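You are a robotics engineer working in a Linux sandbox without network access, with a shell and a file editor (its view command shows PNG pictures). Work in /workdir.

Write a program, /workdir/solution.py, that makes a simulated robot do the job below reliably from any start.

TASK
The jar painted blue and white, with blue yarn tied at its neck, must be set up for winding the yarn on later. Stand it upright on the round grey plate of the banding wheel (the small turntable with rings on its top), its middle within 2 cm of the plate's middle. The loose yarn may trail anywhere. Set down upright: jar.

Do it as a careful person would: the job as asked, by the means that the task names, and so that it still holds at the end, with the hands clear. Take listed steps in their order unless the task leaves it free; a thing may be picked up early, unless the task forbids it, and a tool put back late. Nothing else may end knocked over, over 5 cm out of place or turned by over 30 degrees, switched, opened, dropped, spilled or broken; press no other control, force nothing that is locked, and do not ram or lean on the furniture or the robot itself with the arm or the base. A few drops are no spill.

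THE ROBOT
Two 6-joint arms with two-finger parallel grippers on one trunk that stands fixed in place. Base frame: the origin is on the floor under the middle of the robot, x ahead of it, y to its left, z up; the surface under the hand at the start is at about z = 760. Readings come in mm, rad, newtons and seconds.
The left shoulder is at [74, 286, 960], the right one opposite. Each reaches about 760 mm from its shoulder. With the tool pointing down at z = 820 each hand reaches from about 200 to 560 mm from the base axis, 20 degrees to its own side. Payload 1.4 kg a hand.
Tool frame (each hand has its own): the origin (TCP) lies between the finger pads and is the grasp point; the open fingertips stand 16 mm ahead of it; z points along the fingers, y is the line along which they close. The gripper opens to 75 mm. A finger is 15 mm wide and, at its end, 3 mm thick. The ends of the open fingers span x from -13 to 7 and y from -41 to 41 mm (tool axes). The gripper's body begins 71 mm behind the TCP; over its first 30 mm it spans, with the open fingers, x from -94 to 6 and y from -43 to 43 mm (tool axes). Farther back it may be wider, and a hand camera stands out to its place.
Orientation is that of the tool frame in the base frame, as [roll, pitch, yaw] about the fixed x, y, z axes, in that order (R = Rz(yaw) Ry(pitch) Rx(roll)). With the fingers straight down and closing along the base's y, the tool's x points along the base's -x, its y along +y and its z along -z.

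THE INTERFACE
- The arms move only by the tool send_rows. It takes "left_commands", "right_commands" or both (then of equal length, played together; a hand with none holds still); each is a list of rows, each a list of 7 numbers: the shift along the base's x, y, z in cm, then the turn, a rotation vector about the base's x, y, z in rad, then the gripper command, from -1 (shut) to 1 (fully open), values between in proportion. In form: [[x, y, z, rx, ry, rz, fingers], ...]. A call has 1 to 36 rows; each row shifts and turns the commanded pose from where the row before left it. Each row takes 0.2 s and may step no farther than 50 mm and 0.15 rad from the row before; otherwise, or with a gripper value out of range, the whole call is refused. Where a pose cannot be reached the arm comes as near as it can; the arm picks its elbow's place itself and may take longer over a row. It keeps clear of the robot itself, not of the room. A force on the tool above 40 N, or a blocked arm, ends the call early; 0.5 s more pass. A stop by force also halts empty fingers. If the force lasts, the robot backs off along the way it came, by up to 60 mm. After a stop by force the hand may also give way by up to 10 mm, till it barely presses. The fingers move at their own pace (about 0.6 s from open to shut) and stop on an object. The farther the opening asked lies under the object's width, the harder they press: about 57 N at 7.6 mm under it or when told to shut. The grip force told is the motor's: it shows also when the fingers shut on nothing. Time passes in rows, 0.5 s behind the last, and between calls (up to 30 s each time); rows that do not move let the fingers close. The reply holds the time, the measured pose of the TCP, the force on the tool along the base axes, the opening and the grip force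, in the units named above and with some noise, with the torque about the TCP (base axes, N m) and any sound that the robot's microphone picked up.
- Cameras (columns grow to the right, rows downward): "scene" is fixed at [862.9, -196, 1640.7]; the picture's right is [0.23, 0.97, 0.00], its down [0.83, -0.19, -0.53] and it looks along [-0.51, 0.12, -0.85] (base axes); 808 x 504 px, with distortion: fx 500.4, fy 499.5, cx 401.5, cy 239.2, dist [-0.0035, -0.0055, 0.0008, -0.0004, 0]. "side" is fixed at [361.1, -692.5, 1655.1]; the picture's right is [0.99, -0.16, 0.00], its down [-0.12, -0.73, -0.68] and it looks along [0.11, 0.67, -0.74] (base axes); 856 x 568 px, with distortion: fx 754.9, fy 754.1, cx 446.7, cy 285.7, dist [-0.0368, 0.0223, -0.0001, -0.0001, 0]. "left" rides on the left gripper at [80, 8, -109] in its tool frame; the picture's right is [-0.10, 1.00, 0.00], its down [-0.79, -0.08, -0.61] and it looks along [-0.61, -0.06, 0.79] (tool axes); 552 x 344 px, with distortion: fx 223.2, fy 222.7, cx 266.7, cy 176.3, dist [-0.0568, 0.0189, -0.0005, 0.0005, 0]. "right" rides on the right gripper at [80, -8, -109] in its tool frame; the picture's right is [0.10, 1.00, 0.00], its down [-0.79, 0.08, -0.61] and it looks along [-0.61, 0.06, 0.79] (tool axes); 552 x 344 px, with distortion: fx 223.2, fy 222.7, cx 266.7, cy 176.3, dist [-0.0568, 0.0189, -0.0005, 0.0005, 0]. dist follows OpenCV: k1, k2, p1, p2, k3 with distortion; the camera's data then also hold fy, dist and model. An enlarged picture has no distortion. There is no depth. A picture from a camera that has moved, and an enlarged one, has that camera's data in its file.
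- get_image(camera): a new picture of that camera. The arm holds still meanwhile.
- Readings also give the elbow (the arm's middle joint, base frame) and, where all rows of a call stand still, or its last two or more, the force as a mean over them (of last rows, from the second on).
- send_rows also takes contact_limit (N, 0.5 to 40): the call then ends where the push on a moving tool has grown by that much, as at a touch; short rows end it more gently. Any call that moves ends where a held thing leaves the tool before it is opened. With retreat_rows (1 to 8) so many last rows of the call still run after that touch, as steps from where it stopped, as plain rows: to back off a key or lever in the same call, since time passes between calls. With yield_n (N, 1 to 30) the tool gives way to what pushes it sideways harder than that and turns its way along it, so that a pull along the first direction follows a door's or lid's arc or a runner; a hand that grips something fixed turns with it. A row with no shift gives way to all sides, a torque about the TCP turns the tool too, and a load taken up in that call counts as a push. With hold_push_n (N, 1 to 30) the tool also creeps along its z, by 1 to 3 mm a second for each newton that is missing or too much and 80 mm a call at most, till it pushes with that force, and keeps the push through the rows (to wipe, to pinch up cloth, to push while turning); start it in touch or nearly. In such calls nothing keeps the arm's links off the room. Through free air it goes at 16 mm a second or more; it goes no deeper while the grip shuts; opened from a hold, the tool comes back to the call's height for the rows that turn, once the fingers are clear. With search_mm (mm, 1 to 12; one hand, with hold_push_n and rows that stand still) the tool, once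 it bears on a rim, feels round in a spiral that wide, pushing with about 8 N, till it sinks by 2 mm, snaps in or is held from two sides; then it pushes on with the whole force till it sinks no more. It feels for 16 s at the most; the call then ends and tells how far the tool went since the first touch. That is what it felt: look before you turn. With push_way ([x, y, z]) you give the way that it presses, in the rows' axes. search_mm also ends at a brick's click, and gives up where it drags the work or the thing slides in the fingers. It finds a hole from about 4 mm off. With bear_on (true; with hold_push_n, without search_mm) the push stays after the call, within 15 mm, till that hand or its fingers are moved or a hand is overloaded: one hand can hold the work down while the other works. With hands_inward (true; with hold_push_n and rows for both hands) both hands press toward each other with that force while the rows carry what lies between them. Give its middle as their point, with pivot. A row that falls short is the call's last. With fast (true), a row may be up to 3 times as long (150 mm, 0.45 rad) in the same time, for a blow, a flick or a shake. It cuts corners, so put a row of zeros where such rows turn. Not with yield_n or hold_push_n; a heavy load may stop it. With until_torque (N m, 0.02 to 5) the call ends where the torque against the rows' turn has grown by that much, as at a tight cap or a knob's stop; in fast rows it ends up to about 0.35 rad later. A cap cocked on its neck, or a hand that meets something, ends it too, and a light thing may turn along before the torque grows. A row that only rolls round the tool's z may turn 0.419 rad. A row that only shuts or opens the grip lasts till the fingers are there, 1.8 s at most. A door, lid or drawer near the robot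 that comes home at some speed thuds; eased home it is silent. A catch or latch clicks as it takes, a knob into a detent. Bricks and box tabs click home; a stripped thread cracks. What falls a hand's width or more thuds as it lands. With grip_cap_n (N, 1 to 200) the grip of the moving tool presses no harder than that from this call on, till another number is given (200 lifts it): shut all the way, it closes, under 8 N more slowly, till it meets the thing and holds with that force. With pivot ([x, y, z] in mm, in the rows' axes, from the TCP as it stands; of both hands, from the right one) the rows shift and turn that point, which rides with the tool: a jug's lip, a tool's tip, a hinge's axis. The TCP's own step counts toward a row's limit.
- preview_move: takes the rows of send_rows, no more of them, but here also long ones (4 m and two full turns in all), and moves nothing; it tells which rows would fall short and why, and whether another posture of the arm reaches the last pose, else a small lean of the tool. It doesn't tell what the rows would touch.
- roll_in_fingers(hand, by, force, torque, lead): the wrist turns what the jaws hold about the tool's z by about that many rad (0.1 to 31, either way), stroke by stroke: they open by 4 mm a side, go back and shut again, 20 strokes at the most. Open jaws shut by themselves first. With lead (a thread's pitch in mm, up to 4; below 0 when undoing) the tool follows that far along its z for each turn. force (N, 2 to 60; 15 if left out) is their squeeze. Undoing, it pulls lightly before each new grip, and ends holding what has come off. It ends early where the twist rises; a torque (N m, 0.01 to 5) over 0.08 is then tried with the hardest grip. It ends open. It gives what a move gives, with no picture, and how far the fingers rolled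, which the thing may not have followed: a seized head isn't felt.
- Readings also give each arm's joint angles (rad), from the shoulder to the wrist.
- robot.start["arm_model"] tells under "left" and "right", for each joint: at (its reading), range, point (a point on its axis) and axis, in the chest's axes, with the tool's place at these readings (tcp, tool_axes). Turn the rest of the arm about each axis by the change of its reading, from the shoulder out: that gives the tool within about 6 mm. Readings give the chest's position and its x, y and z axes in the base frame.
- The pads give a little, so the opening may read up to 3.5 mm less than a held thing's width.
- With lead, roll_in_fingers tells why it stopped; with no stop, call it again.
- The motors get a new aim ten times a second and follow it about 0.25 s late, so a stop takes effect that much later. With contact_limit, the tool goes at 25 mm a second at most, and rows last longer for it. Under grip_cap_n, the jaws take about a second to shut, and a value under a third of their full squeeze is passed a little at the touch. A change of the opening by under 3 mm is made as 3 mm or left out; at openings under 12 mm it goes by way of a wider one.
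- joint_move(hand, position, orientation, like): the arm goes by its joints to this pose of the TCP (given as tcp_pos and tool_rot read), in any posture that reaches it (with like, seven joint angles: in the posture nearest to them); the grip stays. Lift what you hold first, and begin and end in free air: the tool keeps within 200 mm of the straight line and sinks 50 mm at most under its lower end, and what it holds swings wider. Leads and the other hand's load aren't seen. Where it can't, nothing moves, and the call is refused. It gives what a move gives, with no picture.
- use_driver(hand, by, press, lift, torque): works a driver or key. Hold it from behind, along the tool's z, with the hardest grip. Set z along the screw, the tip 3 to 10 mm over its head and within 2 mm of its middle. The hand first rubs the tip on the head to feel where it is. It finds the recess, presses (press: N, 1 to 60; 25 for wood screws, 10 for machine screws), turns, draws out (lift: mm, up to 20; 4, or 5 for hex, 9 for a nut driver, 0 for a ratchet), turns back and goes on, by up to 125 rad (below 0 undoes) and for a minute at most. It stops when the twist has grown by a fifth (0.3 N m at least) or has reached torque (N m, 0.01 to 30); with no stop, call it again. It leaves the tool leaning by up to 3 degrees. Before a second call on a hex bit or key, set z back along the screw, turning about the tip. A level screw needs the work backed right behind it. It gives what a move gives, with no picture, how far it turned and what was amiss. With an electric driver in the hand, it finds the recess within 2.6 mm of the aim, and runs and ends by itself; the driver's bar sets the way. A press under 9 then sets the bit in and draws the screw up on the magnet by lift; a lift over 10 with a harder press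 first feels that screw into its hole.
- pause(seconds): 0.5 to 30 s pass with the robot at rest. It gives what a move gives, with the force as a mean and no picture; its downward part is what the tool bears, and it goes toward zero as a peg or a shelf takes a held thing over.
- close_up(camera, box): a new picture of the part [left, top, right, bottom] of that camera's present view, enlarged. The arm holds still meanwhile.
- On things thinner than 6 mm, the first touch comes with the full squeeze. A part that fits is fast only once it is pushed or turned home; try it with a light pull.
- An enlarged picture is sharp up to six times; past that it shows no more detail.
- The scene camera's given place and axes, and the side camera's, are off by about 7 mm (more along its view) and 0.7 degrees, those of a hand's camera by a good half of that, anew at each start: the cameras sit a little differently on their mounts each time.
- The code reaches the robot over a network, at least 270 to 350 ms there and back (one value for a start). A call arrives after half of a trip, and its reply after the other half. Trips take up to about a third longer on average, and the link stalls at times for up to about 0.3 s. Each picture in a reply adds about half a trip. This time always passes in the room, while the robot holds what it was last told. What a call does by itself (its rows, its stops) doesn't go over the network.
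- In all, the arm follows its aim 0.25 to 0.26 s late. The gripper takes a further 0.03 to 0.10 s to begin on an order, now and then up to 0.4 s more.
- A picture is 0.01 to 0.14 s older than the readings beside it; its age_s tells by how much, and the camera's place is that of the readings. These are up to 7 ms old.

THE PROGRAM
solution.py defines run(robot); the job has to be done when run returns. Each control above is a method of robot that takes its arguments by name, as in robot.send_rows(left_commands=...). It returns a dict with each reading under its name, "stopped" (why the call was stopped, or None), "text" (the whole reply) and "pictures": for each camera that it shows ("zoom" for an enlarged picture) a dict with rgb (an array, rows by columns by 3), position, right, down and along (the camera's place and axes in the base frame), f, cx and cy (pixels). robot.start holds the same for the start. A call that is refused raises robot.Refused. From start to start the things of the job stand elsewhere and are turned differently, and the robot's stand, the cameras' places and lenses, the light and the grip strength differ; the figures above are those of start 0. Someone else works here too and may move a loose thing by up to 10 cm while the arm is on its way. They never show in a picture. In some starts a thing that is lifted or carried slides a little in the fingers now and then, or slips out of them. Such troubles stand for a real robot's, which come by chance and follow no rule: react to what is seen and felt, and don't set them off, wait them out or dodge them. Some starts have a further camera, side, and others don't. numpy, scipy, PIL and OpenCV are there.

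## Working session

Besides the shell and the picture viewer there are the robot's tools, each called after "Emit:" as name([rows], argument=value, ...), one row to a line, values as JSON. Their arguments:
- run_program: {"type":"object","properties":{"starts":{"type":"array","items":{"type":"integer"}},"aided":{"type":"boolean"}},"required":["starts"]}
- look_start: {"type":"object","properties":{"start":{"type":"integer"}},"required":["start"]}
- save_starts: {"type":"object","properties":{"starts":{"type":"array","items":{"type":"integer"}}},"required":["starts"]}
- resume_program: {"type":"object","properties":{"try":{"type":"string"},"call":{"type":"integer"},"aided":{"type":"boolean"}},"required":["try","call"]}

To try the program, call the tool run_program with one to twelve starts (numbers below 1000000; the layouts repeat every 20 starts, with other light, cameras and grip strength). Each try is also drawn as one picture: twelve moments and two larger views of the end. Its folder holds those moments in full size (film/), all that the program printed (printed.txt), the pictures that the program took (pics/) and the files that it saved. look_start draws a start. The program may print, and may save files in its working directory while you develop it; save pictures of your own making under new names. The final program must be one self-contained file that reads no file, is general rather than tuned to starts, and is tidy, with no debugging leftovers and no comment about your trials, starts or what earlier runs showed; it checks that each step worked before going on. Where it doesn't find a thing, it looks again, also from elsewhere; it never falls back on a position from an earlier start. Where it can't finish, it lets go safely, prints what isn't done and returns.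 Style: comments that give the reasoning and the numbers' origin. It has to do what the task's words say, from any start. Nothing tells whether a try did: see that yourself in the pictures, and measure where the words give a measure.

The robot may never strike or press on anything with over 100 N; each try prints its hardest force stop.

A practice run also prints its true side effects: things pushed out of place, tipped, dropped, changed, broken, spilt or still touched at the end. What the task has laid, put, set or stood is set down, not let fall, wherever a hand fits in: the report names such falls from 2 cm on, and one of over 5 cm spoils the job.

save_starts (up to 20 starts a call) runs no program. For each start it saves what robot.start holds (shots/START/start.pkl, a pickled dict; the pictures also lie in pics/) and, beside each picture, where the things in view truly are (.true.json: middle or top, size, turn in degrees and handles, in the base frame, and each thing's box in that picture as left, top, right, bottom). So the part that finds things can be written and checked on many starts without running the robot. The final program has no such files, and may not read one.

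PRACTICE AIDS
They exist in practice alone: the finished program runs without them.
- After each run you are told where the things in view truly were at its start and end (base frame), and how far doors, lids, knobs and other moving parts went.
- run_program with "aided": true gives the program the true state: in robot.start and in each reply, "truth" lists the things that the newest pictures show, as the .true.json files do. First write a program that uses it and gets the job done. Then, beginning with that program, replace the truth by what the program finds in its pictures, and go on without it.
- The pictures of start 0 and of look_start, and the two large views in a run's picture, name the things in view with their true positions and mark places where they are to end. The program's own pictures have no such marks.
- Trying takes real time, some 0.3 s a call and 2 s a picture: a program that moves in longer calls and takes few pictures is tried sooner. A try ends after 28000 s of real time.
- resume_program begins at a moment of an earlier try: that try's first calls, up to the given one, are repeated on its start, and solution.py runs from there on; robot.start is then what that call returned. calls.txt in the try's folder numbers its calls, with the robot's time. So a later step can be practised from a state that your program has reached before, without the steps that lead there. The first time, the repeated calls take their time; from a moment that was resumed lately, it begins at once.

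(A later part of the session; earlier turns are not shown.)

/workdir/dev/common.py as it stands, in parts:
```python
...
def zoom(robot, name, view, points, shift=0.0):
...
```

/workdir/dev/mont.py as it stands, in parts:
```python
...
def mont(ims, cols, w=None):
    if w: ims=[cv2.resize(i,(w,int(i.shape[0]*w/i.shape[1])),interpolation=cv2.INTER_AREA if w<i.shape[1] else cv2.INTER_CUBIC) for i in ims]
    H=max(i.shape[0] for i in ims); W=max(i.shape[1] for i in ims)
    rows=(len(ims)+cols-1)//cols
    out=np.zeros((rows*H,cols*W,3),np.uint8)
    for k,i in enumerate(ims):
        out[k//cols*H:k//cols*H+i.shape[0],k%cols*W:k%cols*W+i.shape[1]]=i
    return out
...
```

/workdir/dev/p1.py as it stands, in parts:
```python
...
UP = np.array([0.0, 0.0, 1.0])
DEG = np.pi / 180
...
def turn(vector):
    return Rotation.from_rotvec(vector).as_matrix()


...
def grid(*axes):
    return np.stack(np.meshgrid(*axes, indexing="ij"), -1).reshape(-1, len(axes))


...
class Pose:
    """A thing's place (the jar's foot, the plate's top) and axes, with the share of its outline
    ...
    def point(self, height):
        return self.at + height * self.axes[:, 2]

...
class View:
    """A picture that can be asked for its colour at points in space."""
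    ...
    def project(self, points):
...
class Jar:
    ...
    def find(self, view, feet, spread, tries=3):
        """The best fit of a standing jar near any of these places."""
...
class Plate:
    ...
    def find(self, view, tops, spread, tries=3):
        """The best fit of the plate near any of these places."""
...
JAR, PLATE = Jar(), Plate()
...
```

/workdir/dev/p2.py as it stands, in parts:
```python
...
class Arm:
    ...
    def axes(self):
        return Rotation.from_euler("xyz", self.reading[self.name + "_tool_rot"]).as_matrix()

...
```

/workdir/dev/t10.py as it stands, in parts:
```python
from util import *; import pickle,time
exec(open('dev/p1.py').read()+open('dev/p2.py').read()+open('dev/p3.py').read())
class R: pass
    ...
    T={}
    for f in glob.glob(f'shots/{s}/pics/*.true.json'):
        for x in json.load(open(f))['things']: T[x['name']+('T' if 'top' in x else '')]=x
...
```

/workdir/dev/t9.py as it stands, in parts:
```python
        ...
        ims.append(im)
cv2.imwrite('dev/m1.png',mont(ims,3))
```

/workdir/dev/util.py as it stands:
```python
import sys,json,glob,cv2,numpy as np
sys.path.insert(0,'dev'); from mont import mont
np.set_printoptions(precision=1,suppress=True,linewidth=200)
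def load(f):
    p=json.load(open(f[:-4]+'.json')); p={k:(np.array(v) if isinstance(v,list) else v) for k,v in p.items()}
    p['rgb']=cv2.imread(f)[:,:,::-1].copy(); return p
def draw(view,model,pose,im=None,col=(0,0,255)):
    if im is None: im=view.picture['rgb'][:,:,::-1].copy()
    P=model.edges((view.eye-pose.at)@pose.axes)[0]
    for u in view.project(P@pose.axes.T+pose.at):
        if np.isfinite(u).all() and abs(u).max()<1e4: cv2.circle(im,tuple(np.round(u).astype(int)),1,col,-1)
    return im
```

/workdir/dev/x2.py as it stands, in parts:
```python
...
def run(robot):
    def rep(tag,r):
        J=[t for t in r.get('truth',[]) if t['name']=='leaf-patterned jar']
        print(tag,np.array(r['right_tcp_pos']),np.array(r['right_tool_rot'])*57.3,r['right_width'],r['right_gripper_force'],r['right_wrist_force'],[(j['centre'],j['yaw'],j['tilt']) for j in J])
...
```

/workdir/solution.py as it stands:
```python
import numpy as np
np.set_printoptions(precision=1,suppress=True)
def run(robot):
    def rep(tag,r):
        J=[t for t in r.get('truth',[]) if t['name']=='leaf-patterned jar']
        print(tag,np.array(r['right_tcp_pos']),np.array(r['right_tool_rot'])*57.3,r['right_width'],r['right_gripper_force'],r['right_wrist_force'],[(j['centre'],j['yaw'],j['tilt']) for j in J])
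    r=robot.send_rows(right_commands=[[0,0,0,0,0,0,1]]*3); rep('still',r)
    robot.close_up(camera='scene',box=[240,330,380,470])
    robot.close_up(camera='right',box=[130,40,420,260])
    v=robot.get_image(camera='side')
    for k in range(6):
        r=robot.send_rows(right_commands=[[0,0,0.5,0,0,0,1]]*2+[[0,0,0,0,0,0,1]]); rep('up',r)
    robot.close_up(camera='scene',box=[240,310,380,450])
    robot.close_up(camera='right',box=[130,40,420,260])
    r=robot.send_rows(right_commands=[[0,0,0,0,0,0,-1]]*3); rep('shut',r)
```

```bash
cd /workdir; ls runs/018_start17/pics | tail -20; python - <<'E'
import cv2,glob,numpy as np
fs=sorted(glob.glob('runs/018_start17/pics/*zoom.png'))[-4:]
ims=[cv2.imread(f) for f in fs]; print(fs,[i.shape for i in ims])
ims=[cv2.resize(i,(int(i.shape[1]*500/i.shape[0]),500)) for i in ims]
ims[1]=ims[1][::-1,::-1]; ims[3]=ims[3][::-1,::-1]
cv2.imwrite('dev/m2.png',np.vstack([np.hstack(ims[:2]),np.hstack(ims[2:])]))
E
```

```text
029_zoom.json
029_zoom.png
030_zoom.json
030_zoom.png
031_side.json
031_side.png
039_zoom.json
039_zoom.png
040_zoom.json
040_zoom.png
['runs/018_start17/pics/029_zoom.png', 'runs/018_start17/pics/030_zoom.png', 'runs/018_start17/pics/039_zoom.png', 'runs/018_start17/pics/040_zoom.png'] [(507, 808, 3), (347, 552, 3), (507, 808, 3), (347, 552, 3)]
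```

View /workdir/dev/m2.png

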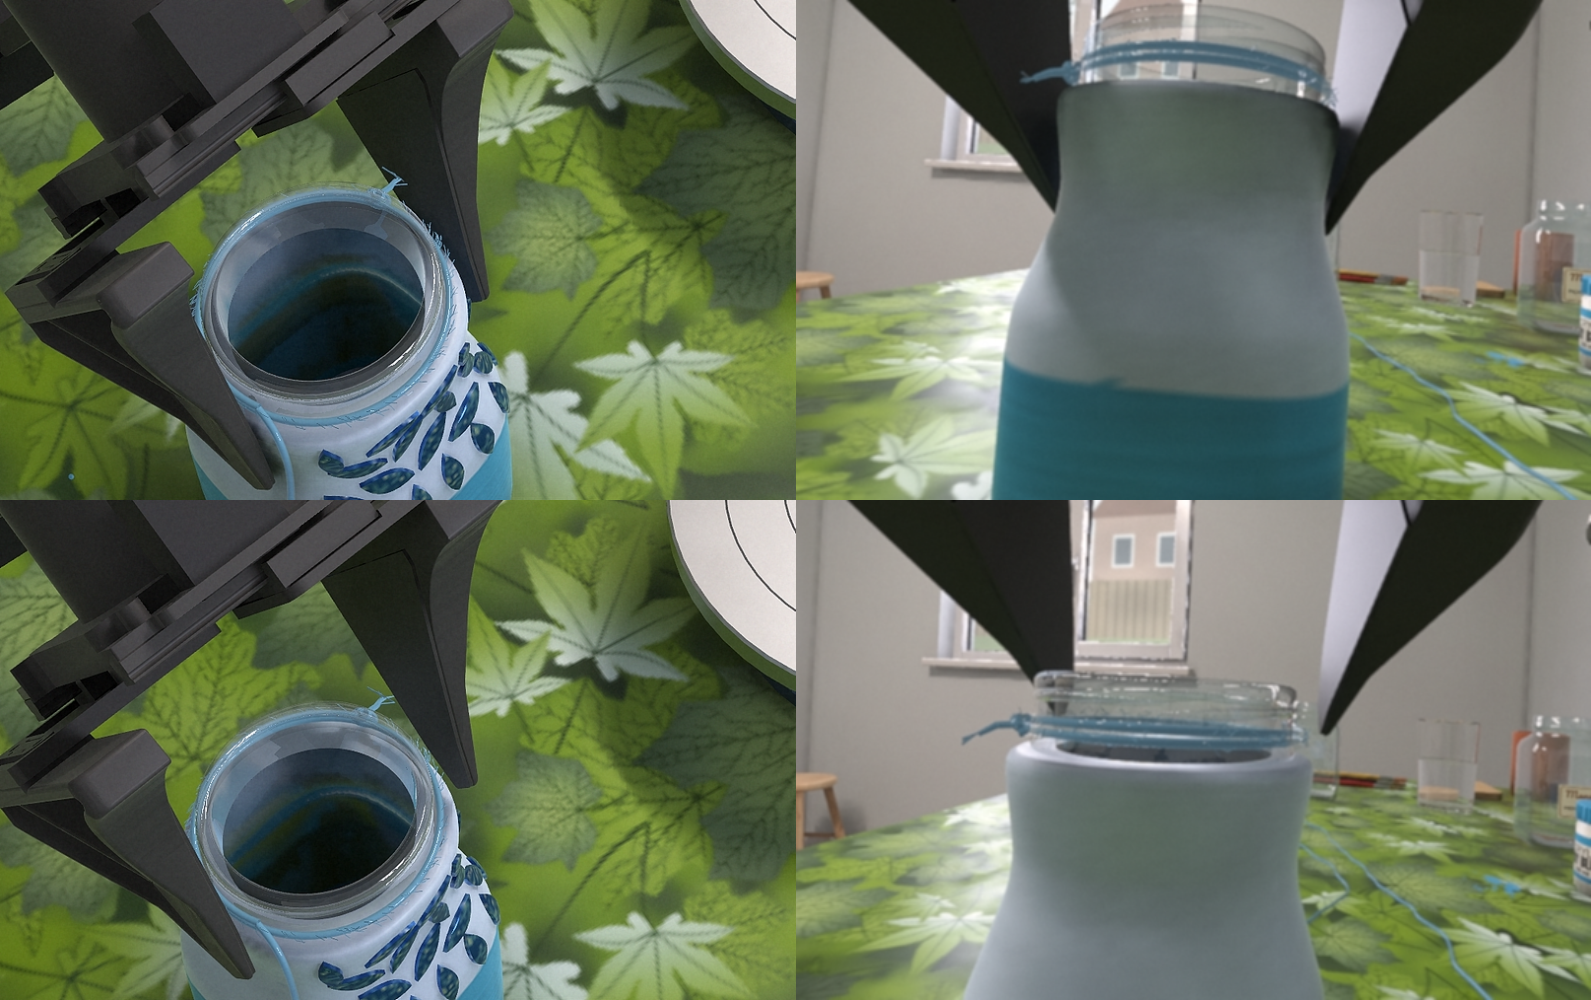

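```bash
cd /workdir; cat > dev/t12.py <<'E'
from util import *; import pickle
exec(open('dev/p1.py').read())
rows=[]
for s in range(20):
    T={}
    for f in glob.glob(f'shots/{s}/pics/*.true.json'):
        for x in json.load(open(f))['things']: T[x['name']]=x
    J=T['leaf-patterned jar']; true=Pose(np.r_[J['centre'][:2],760.],turn(J['yaw']*DEG*UP))
    ims=[]
    for cam in ('scene','side'):
        v=View(load(f'shots/{s}/pics/000_{cam}.png'))
        jar=JAR.find(v,true.at+grid(np.arange(-25,26,5.),np.arange(-25,26,5.),[0]),(50,7,DEG),1)
        c=v.project(jar.point(80)); k=5.0/ (v.picture['f']/500)
        M=np.array([[k,0,190-k*c[0]],[0,k,190-k*c[1]]])
        im=cv2.warpAffine(v.picture['rgb'][:,:,::-1],M,(380,380),flags=cv2.INTER_CUBIC)
        for d,col in ((0,(0,0,255)),(1,(0,255,255))):
            a,b=[tuple((v.project(jar.point(125)+r*true.axes[:,d])@M[:,:2].T+M[:,2]).astype(int)) for r in (0,22)]
            cv2.arrowedLine(im,a,b,col,2)
        cv2.putText(im,f'{s}',(5,22),0,0.8,(0,255,255),2); ims.append(im)
    rows.append(ims[1])
cv2.imwrite('dev/m1.png',mont(rows,5,380))
E
python dev/t12.py
```

```text
(no output)
```

View /workdir/dev/m1.png

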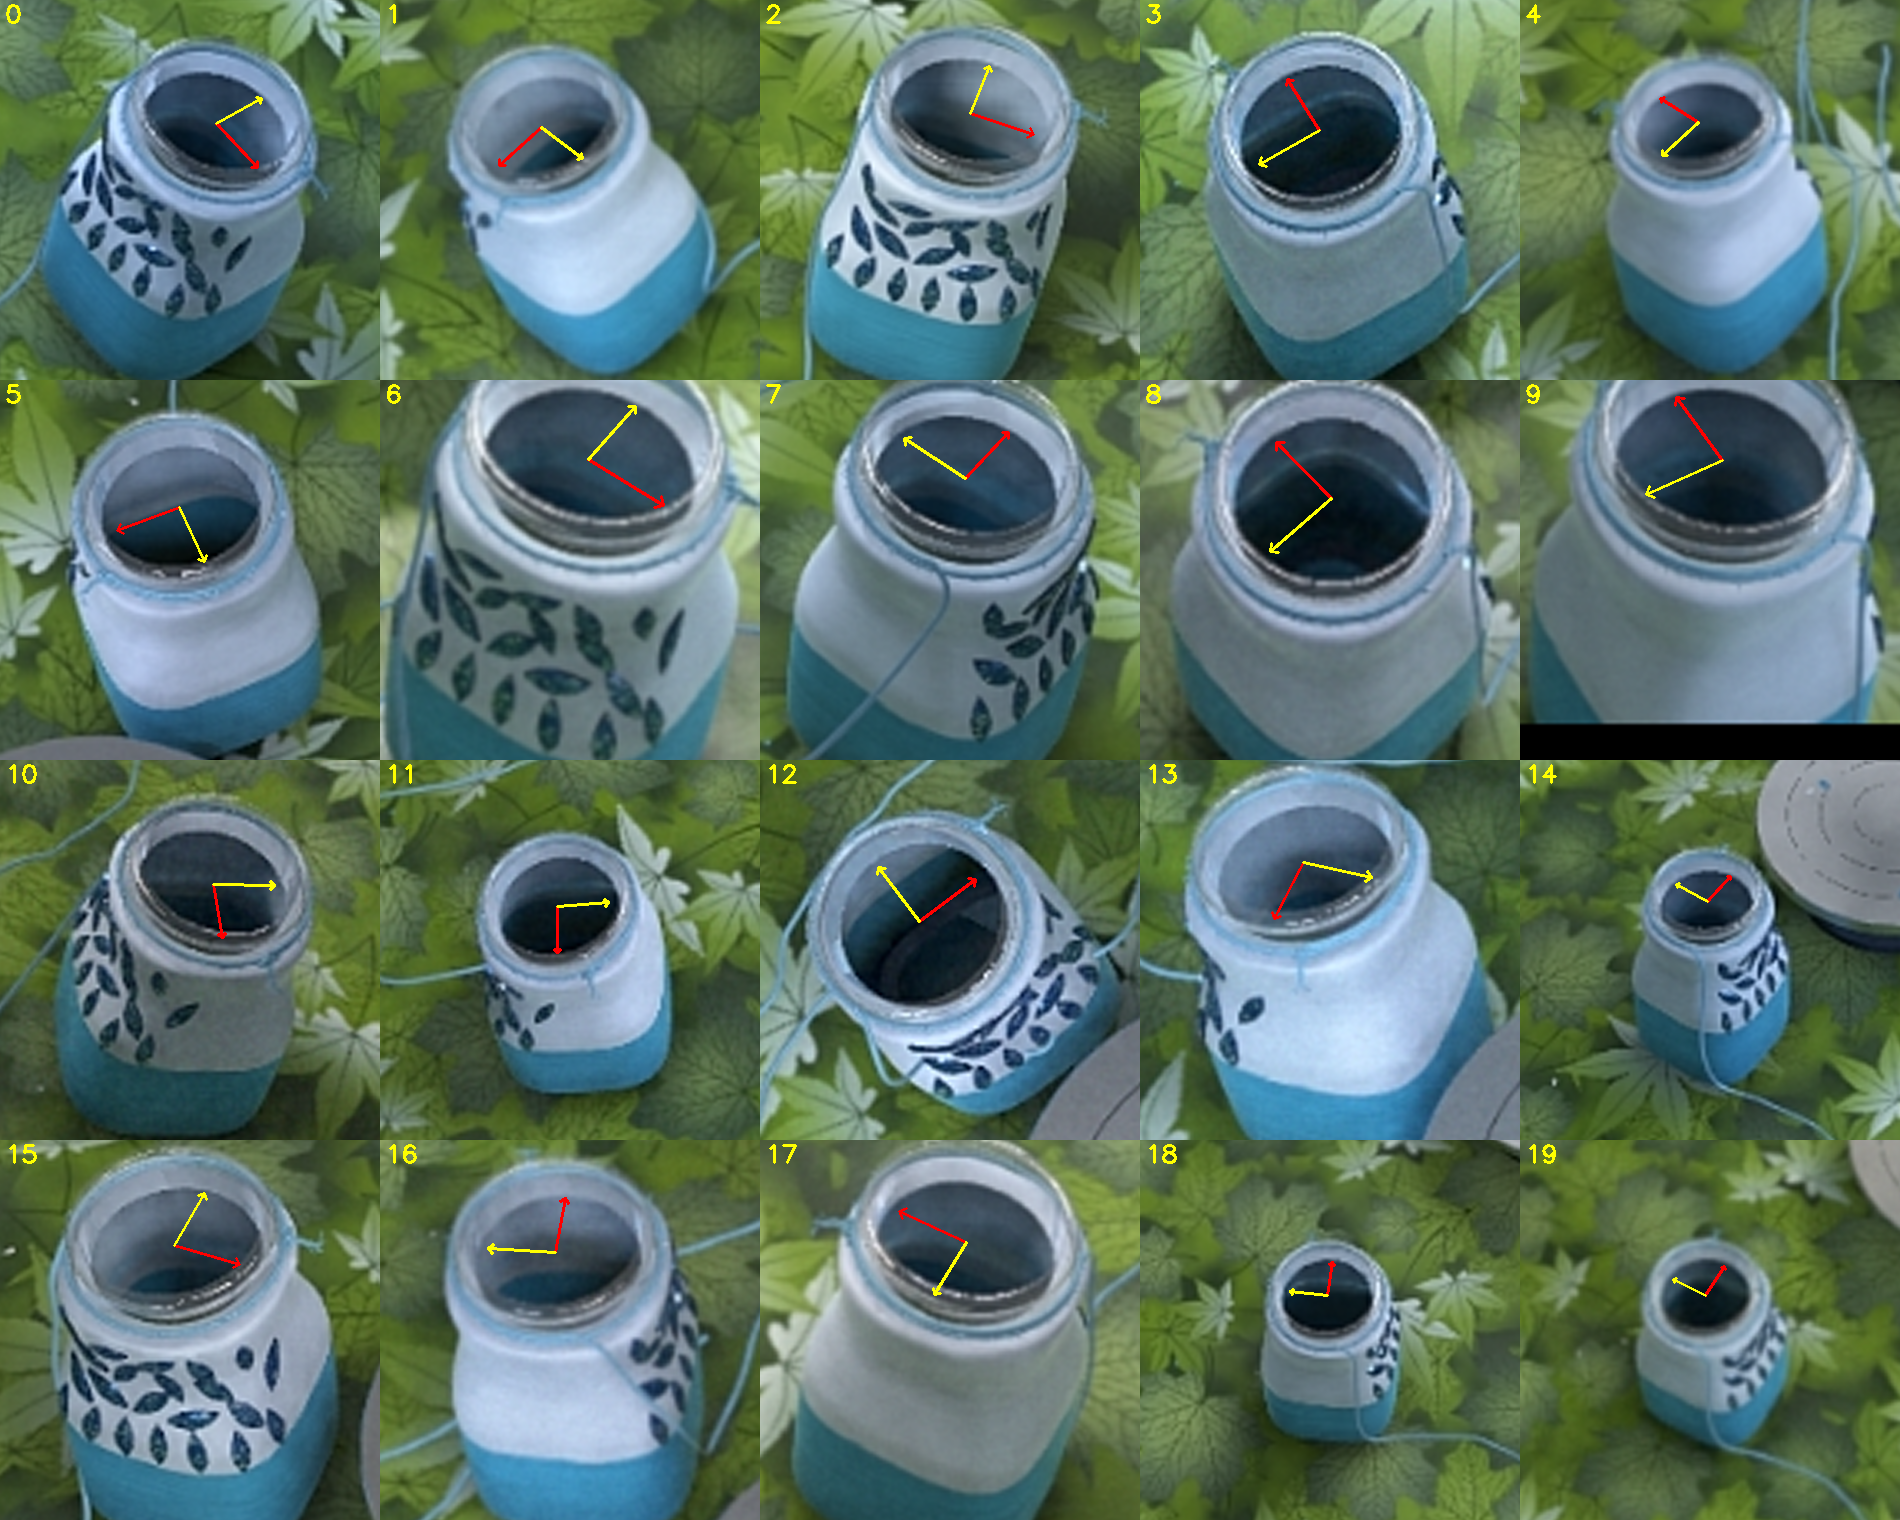

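```bash
cd /workdir; for s in 6 1 9; do echo "== $s"; grep -v " plate \| survey \|TEXT" runs/017_start$s/trace.txt | cut -c1-135 | awk '{ if ($2=="carry") { n++; if (n%1==0) print } else print }' | sed 's/  */ /g' | grep -v "approach 90\|approach 45" | head -75; done
```

```text
== 6
 12.0 far <[663.5 5.6 746.3] t[3.3 0.2] s0.66> [-5.1 2.6 4.9] 0.8 T[672.0, 13.0] 760.0 0
 12.0 plan right 55.0 -5.0 
 22.8 approach 18 <[668.1 10.1 752.8] t[2.8 0.1] s0.65> [-15.3 2.6 32.6] yaw -9 T[672.0, 13.0] 760.0 0
 25.0 approach 3 <[662.4 5. 751.5] t[3.3 0.2] s0.70> [ 4.5 4.7 43.8] yaw -9 T[672.0, 13.0] 760.0 0
 27.4 sink [-2.7 -0.6 17.2] T[672.0, 13.0] 760.0 0
 29.2 sink [ 0. 0.5 15.9] T[672.0, 13.0] 760.0 0
 30.9 sink [ 1.2 0. 13.8] T[672.0, 13.0] 760.0 0
 32.5 sink [-0.7 0.1 -6.8] T[672.0, 13.0] 760.0 0
SETBACK the fingers did not get to their place on the jar 32.5 None
 56.7 far <[662.7 9.1 745.5] t[ 3.2 -0.1] s0.69> [-4.9 3.4 4.7] 0.9 T[671.0, 12.0] 760.0 0
 56.7 plan right 55.0 -2.8 
 67.4 approach 18 <[668.4 8.4 752.4] t[ 2.8 -0.3] s0.67> [-14.7 4. 32.9] yaw -11 T[671.0, 12.0] 760.0 0
 69.6 approach 3 <[659.1 3.8 743.1] t[4.4 0.7] s0.66> [ 3.7 1.5 38.8] yaw -10 T[671.0, 12.0] 760.0 0
 72.0 sink [-0.7 -0.1 28.4] T[671.0, 12.0] 760.0 0
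 73.6 sink [-1.3 -0.6 12.4] T[671.0, 12.0] 760.0 0
 75.2 sink [-0.1 0.4 5.2] T[671.0, 12.0] 760.0 0
 76.7 sink [ 0.3 -0.3 8.6] T[671.0, 13.0] 760.0 0
 78.3 sink [2. 0.1 0.5] T[671.0, 13.0] 760.0 0
 80.0 closed 72.4 <[671.7 9.7 752.6] t[4. 0.4] s0.50> [ -9. -0.3 -10.7] T[672.0, 13.0] 760.0 0
 80.0 way scene <[670. 11.3 763.2] t[-0.2 -0.1] s0.73> [-192.6 68.4 61.1] T[672.0, 13.0] 760.0 0
 85.5 carry [-19.8 -7.9 -35. ] -23.0 72.4 T[675.0, 12.0] 760.0 1
 87.5 carry [ 1.6 2.1 11.7] 0.7 72.4 T[675.0, 11.0] 760.0 0
 89.2 carry [-0.4 -2.3 -2.1] 10.6 72.4 T[677.0, 8.0] 768.0 1
 90.2 carry [ 0. -0.1 -17.4] 10.6 72.4 T[677.0, 8.0] 768.0 1
 92.1 carry [16.4 -0.5 22.5] 50.5 72.4 T[619.0, 4.0] 761.0 2
 92.1 way scene <[639.7 19.1 810.7] t[1.7 2.6] s0.49> [-162.3 60.6 13.6] T[637.0, 13.0] 790.0 0
 92.1 look <[639.8 16.5 788.3] t[ 1.4 -1.5] s0.51> [0.6 0.6 4.1] T[639.0, 15.0] 794.0 1
 97.9 carry [-22.9 -10.2 -47.6] 45.4 72.4 T[650.0, 24.0] 844.0 1
 97.9 look <[621.4 8. 788.7] t[9.8 3.7] s0.56> [-7.3 0.3 12.4] T[648.0, 23.0] 833.0 2
SETBACK the jar has slid in the fingers 97.9 36
103.3 carry [-4.8 -0.5 -3.1] 17.8 72.4 T[624.0, 12.0] 798.0 1
105.0 carry [ 3.7 3. 11.7] 23.5 72.4 T[630.0, 15.0] 805.0 1
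106.6 carry [4.5 3.4 5. ] 22.5 72.4 T[630.0, 15.0] 805.0 1
108.2 carry [-0.9 -0.1 2.9] 19.4 72.4 T[626.0, 14.0] 802.0 0
109.9 carry [0.3 0.7 6.4] 19.7 72.4 T[627.0, 14.0] 802.0 0
111.5 carry [0.6 0.1 3.7] 17.4 72.4 T[627.0, 14.0] 801.0 0
113.2 carry [1.9 1.1 0.5] 11.9 72.4 T[628.0, 14.0] 795.0 0
114.8 carry [-0.2 -0.2 0.7] 6.7 72.4 T[627.0, 14.0] 790.0 0
116.5 carry [-1. -0.5 1. ] 1.7 72.4 T[627.0, 13.0] 784.0 0
118.1 carry [1. 0.3 0.9] -3.5 72.4 T[628.0, 14.0] 779.0 0
119.8 carry [0.8 0.6 1.2] -8.3 72.4 T[628.0, 13.0] 775.0 0
121.4 carry [-0.3 -0.6 -1.7] -15.9 72.4 T[627.0, 13.0] 767.0 0
123.0 carry [2.5 1.5 2.6] -19.3 72.4 T[629.0, 14.0] 764.0 0
124.7 carry [3.9 1.9 4.4] -20.9 72.4 T[630.0, 15.0] 763.0 0
126.3 carry [5.3 3.6 5.2] -21.7 72.4 T[630.0, 15.0] 762.0 0
128.0 carry [5.1 2.6 5.7] -22.0 72.4 T[630.0, 15.0] 762.0 0
129.6 carry [4.9 3. 5.7] -22.3 72.4 T[630.0, 15.0] 762.0 1
153.8 far <[615.8 7.3 748. ] t[6.2 1.4] s0.65> [-4.9 3.4 4.7] 0.9 T[630.0, 14.0] 760.0 3
153.8 plan right 55.0 -0.3 
164.2 approach 18 <[621.8 8.8 754.8] t[5.8 0.6] s0.61> [-15.6 -1.1 32.7] yaw -9 T[630.0, 14.0] 760.0 3
166.3 approach 3 <[621.9 9.2 755.2] t[5.5 0.6] s0.65> [-1.7 -1.1 30.4] yaw -10 T[630.0, 14.0] 760.0 3
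168.5 sink [ 0.4 0.5 26.1] T[630.0, 14.0] 760.0 3
170.1 sink [-0.7 0.6 15.3] T[630.0, 14.0] 760.0 3
171.8 sink [ 0.3 -0.3 9. ] T[630.0, 14.0] 760.0 3
173.4 sink [ 0.9 -0.1 -0.8] T[630.0, 14.0] 760.0 3
175.1 closed 72.8 <[624.1 11.7 754.7] t[6. 0.2] s0.54> [-2.2 -0.2 -1.7] T[630.0, 14.0] 760.0 3
175.1 way scene <[624.1 10.4 764. ] t[2.6 0.6] s0.73> [-146.7 69.3 60.3] T[630.0, 14.0] 760.0 3
181.2 carry [ -6.6 -1.3 -10.6] 1.4 72.8 T[629.0, 13.0] 760.0 4
182.9 carry [ -9. -4.1 -10.4] 3.1 72.8 T[628.0, 10.0] 760.0 5
184.5 carry [ -6.5 -4.2 -11.9] 3.2 72.8 T[629.0, 10.0] 760.0 5
186.2 carry [-2.2 -2. -9.4] 5.8 72.8 T[632.0, 11.0] 762.0 4
187.8 carry [ 1.6 0.7 -0.1] 17.7 72.8 T[636.0, 13.0] 776.0 3
189.1 carry [-0.7 -0.9 -2.1] 25.9 72.8 T[635.0, 12.0] 783.0 3
190.3 carry [ 3.2 -1.8 2.5] 30.5 72.8 T[635.0, 10.0] 789.0 3
190.3 way scene <[629.6 7.1 793.6] t[2.4 0.8] s0.74> [-152.1 72.6 30.7] T[635.0, 10.0] 789.0 3
190.3 look <[630.2 9.4 785.3] t[5.7 0.1] s0.55> [-2.6 -0.2 -1.8] T[635.0, 10.0] 789.0 3
196.4 carry [-2.8 -0. -8.3] 84.7 72.8 T[643.0, 17.0] 874.0 1
196.4 look <[628.4 9.8 839.5] t[7.1 0.2] s0.61> [-3.6 0.2 -2.1] T[639.0, 14.0] 859.0 2
200.2 carry [-0.6 -5. 1. ] 89.0 72.8 T[472.0, 73.0] 826.0 6
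200.2 look <[478.6 77.2 844.5] t[5.6 1.3] s0.53> [-4.2 -0.6 -3.1] T[480.0, 80.0] 842.0 4
200.2 way scene <[476.8 77.3 854.5] t[1.9 0.8] s0.66> [ 0.6 2.4 -30.3] T[484.0, 84.0] 852.0 2
200.2 way side <[467.1 81.4 850.5] t[2.2 0.8] s0.56> [ 1.3 -0.3 -30.3] T[484.0, 84.0] 853.0 2
207.2 carry [ 3.5 4. 14.2] 98.0 72.8 T[485.0, 86.0] 856.0 2
208.8 carry [2.6 3.4 4.5] 96.6 72.8 T[484.0, 86.0] 855.0 2
210.4 carry [0.2 0.3 0.6] 91.2 72.8 T[482.0, 83.0] 849.0 3
== 1
 14.9 far <[773.1 -84.1 773. ] t[-1.8 1.1] s0.79> [0.2 2.4 1.3] 0.8 T[763.0, -89.0] 760.0 0
 14.9 turn right 80.0 [-86.1 -26.1 0. ] -25.0 
 27.2 approach 18 <[763.7 -89.7 772.7] t[-3.1 0.2] s0.59> [-16.3 2.6 9.1] yaw 38 T[763.0, -89.0] 760.0 0
 29.7 approach 3 <[765.5 -88.1 772.4] t[-3.7 -0.4] s0.54> [-3.4 -0.6 1.8] yaw 38 T[763.0, -89.0] 760.0 0
 32.2 closed 63.4 <[766.5 -88.2 772.8] t[-4.1 -1. ] s0.48> [-3. 1.1 1.6] T[764.0, -90.0] 760.0 0
 34.8 carry [ 0.2 0. -11. ] 1.0 63.4 T[764.0, -90.0] 760.0 0
 36.4 carry [ -3.5 -1.1 -11.3] 1.7 63.4 T[762.0, -90.0] 760.0 0
 38.1 carry [ -6.2 -2.3 -11.2] 2.5 63.4 T[760.0, -91.0] 760.0 1
 39.7 carry [ -7.3 -1.8 -11.9] 2.6 63.4 T[760.0, -91.0] 760.0 1
 41.4 carry [ -6. -3.4 -11.1] 3.5 63.4 T[760.0, -93.0] 760.0 1
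 43.1 carry [-0.9 -0.5 -3.9] 11.5 63.4 T[764.0, -91.0] 768.0 1
 47.8 carry [ 7. -7.6 12.9] 26.9 63.4 T[696.0, -117.0] 782.0 6
 50.5 carry [2.4 0.4 4.3] 25.2 63.4 T[691.0, -112.0] 782.0 3
 52.2 carry [0.7 0.3 3.2] 22.4 63.4 T[690.0, -112.0] 780.0 3
 53.9 carry [-0.4 0.5 3.9] 20.3 63.4 T[689.0, -111.0] 779.0 2
 55.6 carry [0.6 0.7 7. ] 21.3 63.4 T[690.0, -111.0] 779.0 3
 57.3 carry [-0.1 0.1 3.8] 19.2 63.4 T[689.0, -111.0] 778.0 3
 59.0 carry [-1.7 -0.6 -1. ] 12.1 63.4 T[688.0, -112.0] 771.0 2
 60.6 carry [-2.1 -1.2 -3.2] 3.0 63.4 T[688.0, -112.0] 762.0 2
 62.4 carry [2.8 1.2 5.9] 2.8 63.4 T[691.0, -110.0] 761.0 3
 64.1 carry [4.6 2. 5.9] 2.8 63.4 T[693.0, -110.0] 761.0 3
 65.8 carry [4.5 1.8 5.7] 2.5 63.4 T[693.0, -110.0] 761.0 3
 89.3 far <[ 705.8 -108. 772.2] t[0.1 2. ] s0.73> [0.2 2.4 1.3] 0.8 T[698.0, -111.0] 759.0 2
 89.3 plan right 60.0 16.2 
100.3 approach 18 <[ 700.7 -106.9 769.8] t[-0.9 0.9] s0.75> [-15.6 -1.1 34.5] yaw 2 T[698.0, -111.0] 759.0 2
102.5 approach 3 <[ 700.3 -106.7 769.7] t[-1.1 0.6] s0.72> [-2.9 0.7 29.5] yaw 2 T[698.0, -111.0] 759.0 2
104.7 sink [-1.3 0.8 20.6] T[698.0, -111.0] 759.0 2
106.5 sink [ 3.9 -0.5 17.9] T[698.0, -111.0] 760.0 2
108.3 sink [0.5 0.3 6.3] T[698.0, -111.0] 760.0 2
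109.8 sink [-0.1 0.1 1.9] T[698.0, -111.0] 760.0 2
111.6 closed 72.1 <[ 700.6 -106.7 769.7] t[-1.5 0.9] s0.55> [ 0.5 -0.8 1.7] T[698.0, -110.0] 760.0 2
111.6 way scene <[ 682.7 -112.3 768.6] t[2.3 1.2] s0.73> [-179.1 301.7 61.2] T[698.0, -110.0] 760.0 2
111.6 way side <[ 704. -104.2 761. ] t[1.6 0.1] s0.57> [-179.8 299.3 60.4] T[698.0, -110.0] 760.0 2
118.3 carry [ -5.4 2. -11.1] 0.9 72.1 T[696.0, -111.0] 760.0 3
120.0 carry [ -9.4 -3.3 -10.8] 2.1 72.1 T[693.0, -116.0] 759.0 4
121.7 carry [ 1.1 -1.1 -4. ] 10.1 72.1 T[695.0, -117.0] 760.0 2
123.1 carry [ -7.5 -1.8 -15.3] 12.7 72.1 T[689.0, -118.0] 760.0 4
SETBACK the right arm stopped: stopped in row 10 (right hand): the held thing left the tool; the commanded pose is now the measured one
150.6 far <[666.8 -63.2 772.8] t[0.4 2.5] s0.70> [0.2 2.4 1.3] 0.8 T[660.0, -67.0] 760.0 3
150.6 plan right 60.0 11.3 
161.4 approach 18 <[661.1 -64.5 771.5] t[-0.5 1.9] s0.73> [-15.2 0. 33.1] yaw 1 T[660.0, -67.0] 760.0 3
163.6 approach 3 <[660.7 -64. 770.5] t[-0.4 1.5] s0.61> [-1.1 -0.4 33.7] yaw 2 T[660.0, -67.0] 760.0 3
165.8 sink [ 1.1 0. 28.5] T[660.0, -67.0] 760.0 3
167.5 sink [-0.1 0.4 20.2] T[660.0, -67.0] 760.0 3
169.2 sink [ 0.1 -0.6 11.1] T[660.0, -67.0] 760.0 3
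170.9 sink [-0.6 -0. 1.2] T[660.0, -67.0] 760.0 3
172.6 closed 72.1 <[661. -63.2 770.1] t[-0.9 1.7] s0.53> [-0.5 -1.4 1.7] T[660.0, -67.0] 760.0 3
172.6 way scene <[643.9 -70. 769.2] t[2.5 1.9] s0.72> [-140.4 259.4 60.7] T[660.0, -67.0] 760.0 3
172.6 way side <[665. -61.9 760.8] t[2. 0.6] s0.58> [-140.8 257. 60.5] T[660.0, -67.0] 760.0 3
179.6 carry [ -4.9 2.1 -11.4] 0.6 72.1 T[658.0, -68.0] 760.0 3
181.3 carry [ -6.6 0.3 -10.9] 1.7 72.1 T[657.0, -70.0] 759.0 4
183.0 carry [ -8.9 -3.8 -11.3] 2.4 72.1 T[655.0, -74.0] 759.0 5
184.6 carry [-3.7 -3. -7.9] 6.6 72.1 T[659.0, -74.0] 763.0 4
186.4 carry [-1.6 -1.9 -9.8] 8.7 72.1 T[660.0, -73.0] 766.0 4
188.0 carry [ 1.8 -0.2 1.2] 21.9 72.1 T[663.0, -73.0] 779.0 3
189.3 carry [2.3 0.8 0.6] 28.6 72.1 T[665.0, -72.0] 786.0 2
192.5 carry [ 2.8 -4.3 4.8] 32.8 72.1 T[603.0, 41.0] 788.0 3
192.5 way scene <[589.6 35.5 801.1] t[2.4 2.8] s0.70> [-86.1 153.8 28.7] T[603.0, 41.0] 788.0 3
192.5 way side <[608.4 44.8 793.8] t[1.3 1.7] s0.53> [-84.2 150.2 27.6] T[603.0, 41.0] 789.0 3
192.5 look <[604. 47. 803.8] t[-1.3 1.9] s0.59> [-0.6 -1.1 0.8] T[603.0, 41.0] 789.0 3
199.9 carry [ 2.5 0.1 -4.4] 88.6 72.1 T[606.0, 42.0] 842.0 3
199.9 look <[606.5 47.4 857.9] t[-1.1 1.5] s0.63> [-0.1 -1. 1.5] T[606.0, 42.0] 842.0 3
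204.0 carry [ 4.1 2. 19.2] 107.2 70.8 T[516.0, 190.0] 854.0 5
204.0 look <[513.7 202.8 870.2] t[ 0.5 -2.3] s0.51> [ 4. -2.2 8.6] T[516.0, 190.0] 854.0 5
204.0 way scene <[499.6 193.6 865.9] t[ 3.9 -3.9] s0.62> [ 3.9 -4.3 -36.1] T[516.0, 190.0] 854.0 5
204.0 way side <[518.4 200.4 860.5] t[ 2.8 -4.9] s0.66> [ 5.8 -5.4 -39.1] T[516.0, 190.0] 854.0 5
211.6 carry [-2.9 1.9 1.8] 95.9 70.8 T[516.0, 191.0] 850.0 5
213.3 carry [0.2 0.4 2.8] 92.7 70.8 T[520.0, 189.0] 846.0 5
214.9 carry [ -2.8 -2.6 -16.8] 69.9 70.8 T[518.0, 187.0] 822.0 6
216.8 carry [2. 1. 2.5] 66.5 70.8 T[521.0, 189.0] 819.0 5
218.5 carry [3.6 2.9 5.9] 66.4 70.8 T[523.0, 190.0] 819.0 5
220.1 carry [ 0.2 -0.2 5.3] 65.6 70.8 T[520.0, 188.0] 820.0 5
221.8 carry [-1.5 -1.8 5.5] 65.1 70.8 T[519.0, 187.0] 819.0 5
done 4.5
== 9
 13.3 far <[621.5 -50.4 758.5] t[ 1.4 -1.9] s0.72> [-3.2 4.1 6. ] 0.9 T[622.0, -56.0] 760.0 0
 13.3 plan right 55.0 3.3 
 23.2 approach 18 <[620.2 -50.8 759.1] t[ 2.1 -2.5] s0.80> [-17.6 -2.4 34.6] yaw 1 T[622.0, -56.0] 760.0 0
 25.5 approach 3 <[618.8 -49.3 759.3] t[ 1.9 -2.5] s0.68> [-1.7 -3.2 30.1] yaw 2 T[622.0, -56.0] 760.0 0
 27.9 sink [ 1.7 -0.4 25.4] T[622.0, -56.0] 760.0 0
 29.5 sink [-0.1 0.2 16.5] T[622.0, -56.0] 760.0 0
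 31.1 sink [-0.4 0.8 7. ] T[622.0, -56.0] 760.0 0
 32.8 sink [ 0.4 -0.5 0.8] T[622.0, -56.0] 760.0 0
 34.4 closed 72.4 <[620.2 -50. 759.4] t[ 1.7 -2.8] s0.65> [0.4 1.4 0.5] T[622.0, -55.0] 760.0 0
 34.4 way scene <[615.6 -52.2 750.9] t[0.6 0. ] s0.63> [-176.6 101.6 61.1] T[622.0, -55.0] 760.0 0
 34.4 way side <[626.9 -57.1 760.9] t[-0.7 0.3] s0.64> [-179.5 104.4 61.4] T[622.0, -55.0] 760.0 0
 40.9 carry [ -9.4 -1.5 -11.1] 0.9 72.3 T[619.0, -57.0] 760.0 1
 42.6 carry [ -8.3 -3.3 -11.1] 1.8 72.3 T[621.0, -58.0] 760.0 1
 44.3 carry [-6.2 -2.4 -9.7] 4.0 72.3 T[622.0, -58.0] 762.0 1
 45.9 carry [-2.9 -1.5 -9.7] 6.4 72.3 T[625.0, -58.0] 764.0 1
 47.6 carry [ 1.3 -0.7 -3.3] 15.1 72.3 T[628.0, -57.0] 773.0 0
 49.1 carry [ 0.8 0.3 -2.1] 25.9 72.3 T[628.0, -57.0] 783.0 1
SETBACK the right arm stopped: stopped in row 5 (right hand): the held thing left the tool; the commanded pose is now the measured one 
 74.6 far <[622.6 -54.4 758.6] t[ 1.5 -1.9] s0.74> [-3.2 4.1 6. ] 0.9 T[623.0, -59.0] 760.0 0
 74.6 plan right 55.0 3.4 
 84.5 approach 18 <[620.2 -52. 759.6] t[ 1.8 -2.6] s0.75> [-18.2 -3. 34.8] yaw 0 T[623.0, -59.0] 760.0 0
 86.8 approach 3 <[620.4 -51.5 759.5] t[ 1.7 -2.6] s0.71> [-2.9 -1.6 31.9] yaw -0 T[623.0, -59.0] 760.0 0
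 89.1 sink [-1.1 1.1 22.7] T[623.0, -59.0] 760.0 0
 90.8 sink [ 3. 0.3 17.1] T[623.0, -59.0] 760.0 0
 92.3 sink [0.5 0.8 8.6] T[623.0, -59.0] 760.0 0
 94.0 sink [-0.1 0.1 -0.3] T[623.0, -58.0] 760.0 0
 95.6 closed 72.3 <[621. -53.2 759.6] t[ 1.5 -2.4] s0.64> [ 0.6 1.3 -0.6] T[623.0, -58.0] 760.0 0
 95.6 way scene <[616.3 -55.5 750.3] t[0.6 0.1] s0.64> [-177.3 104.6 61.1] T[623.0, -58.0] 760.0 0
 95.6 way side <[627.6 -59.9 760.8] t[-0.8 0.4] s0.66> [-180.5 107.4 61.1] T[623.0, -58.0] 760.0 0
101.6 carry [ -7.2 -0.8 -11.3] 0.7 72.3 T[621.0, -59.0] 760.0 0
103.2 carry [-10.9 -5.2 -10.1] 2.6 72.3 T[619.0, -63.0] 760.0 2
104.8 carry [-2.8 -1.7 -6.9] 7.6 72.3 T[625.0, -60.0] 766.0 1
106.4 carry [ -0.8 -1.8 -10.2] 9.4 72.3 T[627.0, -61.0] 767.0 1
108.2 carry [-1.8 -0.9 -7. ] 14.4 72.3 T[626.0, -61.0] 772.0 0
109.6 carry [1.2 1.3 1.5] 29.5 72.3 T[627.0, -60.0] 786.0 1
111.4 carry [ 1.1 -2.1 4.9] 32.9 72.3 T[586.0, -38.0] 790.0 1
111.4 way scene <[580.7 -35.3 783.3] t[-0.2 0. ] s0.65> [-141.7 84.4 28.1] T[586.0, -38.0] 790.0 1
111.4 way side <[592.2 -40.5 793.1] t[-1.6 0.3] s0.67> [-145.1 88. 28.9] T[586.0, -38.0] 790.0 1
111.4 look <[585.6 -32.3 792.4] t[ 1. -2.6] s0.71> [ 0.7 0.9 -0.4] T[586.0, -38.0] 790.0 1
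118.0 carry [ 2. 0.6 -4.5] 88.5 72.3 T[588.0, -37.0] 845.0 1
118.0 look <[589. -31.5 847.9] t[ 0.4 -2.9] s0.69> [ 0.2 1.4 -0.3] T[588.0, -37.0] 845.0 1
121.7 carry [ 3.6 -1. 11.2] 99.2 72.0 T[447.0, 43.0] 853.0 3
121.7 look <[448.2 48. 857.1] t[-0.2 -1.4] s0.62> [1.1 2.2 1.4] T[447.0, 43.0] 853.0 3
121.7 way scene <[446.5 42.8 846.2] t[-2.7 0.9] s0.65> [ -7.5 6.3 -34.8] T[447.0, 43.0] 853.0 3
121.7 way side <[454.5 39.7 856.2] t[-3.3 1.1] s0.68> [ -7.5 7.8 -34.2] T[447.0, 43.0] 853.0 3
127.8 carry [-2. 0.1 0.3] 91.8 72.0 T[438.0, 50.0] 847.0 3
129.5 carry [0.8 1.3 5.1] 90.9 72.0 T[440.0, 51.0] 846.0 4
131.1 carry [1. 0.8 5.6] 90.5 72.0 T[440.0, 51.0] 846.0 4
132.8 carry [-0.3 -1. -0.6] 83.9 72.0 T[439.0, 50.0] 840.0 3
134.5 carry [0.2 1.1 3.6] 81.5 72.0 T[439.0, 53.0] 838.0 3
136.2 carry [-0.1 0.6 -0.5] 75.0 72.0 T[439.0, 52.0] 831.0 3
137.8 carry [-1.8 -0.8 -1.7] 67.3 72.0 T[438.0, 51.0] 824.0 3
139.4 carry [1. 1.5 1.9] 63.2 72.0 T[440.0, 53.0] 819.0 3
141.0 carry [4.6 4.9 6.3] 63.5 72.0 T[442.0, 55.0] 819.0 4
142.8 carry [4.3 5.3 5.7] 63.2 72.0 T[442.0, 55.0] 819.0 4
144.6 carry [4.4 3.6 5.6] 62.8 72.0 T[443.0, 54.0] 819.0 4
done 5.2
```

```bash
cd /workdir; awk '$2>186 && $2<203' runs/017_start6/calls.txt; cat > dev/x3.py <<'E'
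import numpy as np
np.set_printoptions(precision=1,suppress=True,linewidth=200)
def run(robot):
    def z(r):
        J=[t for t in r.get('truth',[]) if t['name']=='leaf-patterned jar']
        return '%.0f/%s'%(r['right_tcp_pos'][2], '%.0f'%J[0]['foot_top_z'][0] if J else '-')
    r=robot.send_rows(right_commands=[[0,0,0,0,0,0,-1]]); print(z(r),np.array(r['right_tcp_pos']),r['right_joint angles'])
    def go(d,n,kind):
        t=np.linspace(0,1,n+1)
        s=np.diff((1-np.cos(np.pi*t))/2) if kind=='cos' else np.diff(t-np.sin(2*np.pi*t)/(2*np.pi))
        r=robot.send_rows(right_commands=[[*(np.array(d)*k/10).tolist(),0,0,0,-1] for k in s]+[[0,0,0,0,0,0,-1]])
        out=[z(r)]
        for _ in range(4):
            r=robot.get_image(camera='right'); out.append(z(r) if 'right_tcp_pos' in r else str([t['foot_top_z'][0] for t in r['truth'] if t['name']=='leaf-patterned jar']))
        r=robot.pause(seconds=1.0); out.append(z(r))
        print(d,n,kind,out,r['right_joint angles'],r['right_width'])
    for n,kind in ((5,'cos'),(10,'cos'),(10,'cyc'),(16,'cyc')):
        go([0,0,62],n,kind); go([0,0,-62],16,'cyc')
E
cp dev/x3.py solution.py
```

```text
119 186.2 s send_rows
120 187.8 s send_rows
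121 189.1 s send_rows
122 190.3 s send_rows
123 190.6 s get_image
124 191.3 s close_up
125 191.9 s close_up
126 192.7 s get_image
127 193.4 s close_up
128 193.9 s close_up
129 196.4 s send_rows
130 196.7 s close_up
131 200.2 s send_rows
132 200.5 s close_up
133 201.3 s get_image
134 201.9 s close_up
135 202.5 s close_up
```

Emit:
resume_program(try="runs/017_start6", call=128, aided=true)

```text
start 6: the program ran to its end; ended at 256 s after 49 calls; force stops 0; side effects: jar is still touched; picture: runs/019_start6/film.png
truly, at the start (base frame, mm): leaf-patterned jar middle [672.0, 13.0, 827.0], turned 16.0 degrees; banding wheel top [481.0, 85.0, 820.0], turned -135.0 degrees; banding wheel head middle [481.0, 85.0, 814.0], turned to -0.0 degrees (shut 0.0, open 360.0); banding wheel middle [481.0, 85.0, 781.0], turned -135.0 degrees; pearl flower middle [326.0, -388.0, 762.0], turned -135.0 degrees; pearl flower middle [313.0, -401.0, 762.0], turned -118.0 degrees; length of yarn middle [572.0, -56.0, 768.0]; pearl flower middle [340.0, -402.0, 762.0], turned -50.0 degrees; pearl flower middle [301.0, -414.0, 762.0], turned -101.0 degrees; pearl flower middle [327.0, -415.0, 762.0], turned -33.0 degrees; pearl flower middle [288.0, -426.0, 762.0], turned -84.0 degrees; pearl flower middle [354.0, -416.0, 762.0], turned 35.0 degrees; pearl flower middle [315.0, -428.0, 762.0], turned -16.0 degrees; backing card middle [315.0, -428.0, 760.0], turned -135.0 degrees; pearl flower middle [275.0, -439.0, 762.0], turned -67.0 degrees; pearl flower middle [342.0, -429.0, 762.0], turned 52.0 degrees
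truly, at the end (base frame, mm): leaf-patterned jar middle [630.0, 14.0, 867.0], turned 23.0 degrees; banding wheel top [481.0, 85.0, 820.0], turned -135.0 degrees; length of yarn middle [559.0, -50.0, 772.0]; banding wheel head middle [481.0, 85.0, 814.0], turned to -0.0 degrees (shut 0.0, open 360.0); banding wheel middle [481.0, 85.0, 781.0], turned -135.0 degrees; blue paint pot lid middle [1061.0, -7.0, 818.0], turned -125.0 degrees; blue paint pot middle [1061.0, -7.0, 790.0], turned -125.0 degrees
truly, parts that move: banding wheel head turns from 0 (shut) to 360 (open) degrees: -0 at the start, -0 to -0 on the way, -0 at the end; glue gun switch slides from 0 (shut) to 13 (open) mm: 0 at the start, 0 to 0 on the way, 0 at the end; hot-melt rod in the glue gun slides from 0 (shut) to 46 (open) mm: 0 at the start, 0 to 0 on the way, 0 at the end
892/789 [639.5   8.9 892.4] [0.485, 1.042, 0.0, 0.824, 0.396, 1.559, 0.033]
[0, 0, 62] 5 cos ['957/886', '[873.0]', '[851.0]', '[849.0]', '[849.0]', '954/849'] [0.485, 1.143, 0.0, 0.375, 0.75, 1.56, 0.038] 72.8
[0, 0, -62] 16 cyc ['901/799', '[799.0]', '[799.0]', '[799.0]', '[799.0]', '901/799'] [0.487, 1.03, 0.0, 0.815, 0.407, 1.562, 0.038] 72.8
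[0, 0, 62] 10 cos ['960/877', '[866.0]', '[857.0]', '[857.0]', '[857.0]', '961/857'] [0.487, 1.152, 0.0, 0.339, 0.764, 1.562, 0.038] 72.8
[0, 0, -62] 16 cyc ['903/801', '[801.0]', '[801.0]', '[801.0]', '[801.0]', '904/801'] [0.487, 1.021, 0.0, 0.824, 0.407, 1.562, 0.04] 72.8
[0, 0, 62] 10 cyc ['971/886', '[873.0]', '[865.0]', '[865.0]', '[865.0]', '968/865'] [0.487, 1.148, 0.0, 0.323, 0.775, 1.562, 0.038] 72.8
[0, 0, -62] 16 cyc ['899/796', '[796.0]', '[796.0]', '[796.0]', '[796.0]', '899/796'] [0.487, 1.026, 0.0, 0.827, 0.407, 1.562, 0.04] 72.8
[0, 0, 62] 16 cyc ['971/868', '[868.0]', '[868.0]', '[868.0]', '[868.0]', '970/868'] [0.489, 1.143, 0.0, 0.33, 0.763, 1.564, 0.042] 72.4
[0, 0, -62] 16 cyc ['898/795', '[795.0]', '[795.0]', '[795.0]', '[795.0]', '898/795'] [0.489, 1.026, 0.0, 0.831, 0.405, 1.566, 0.042] 71.8
```

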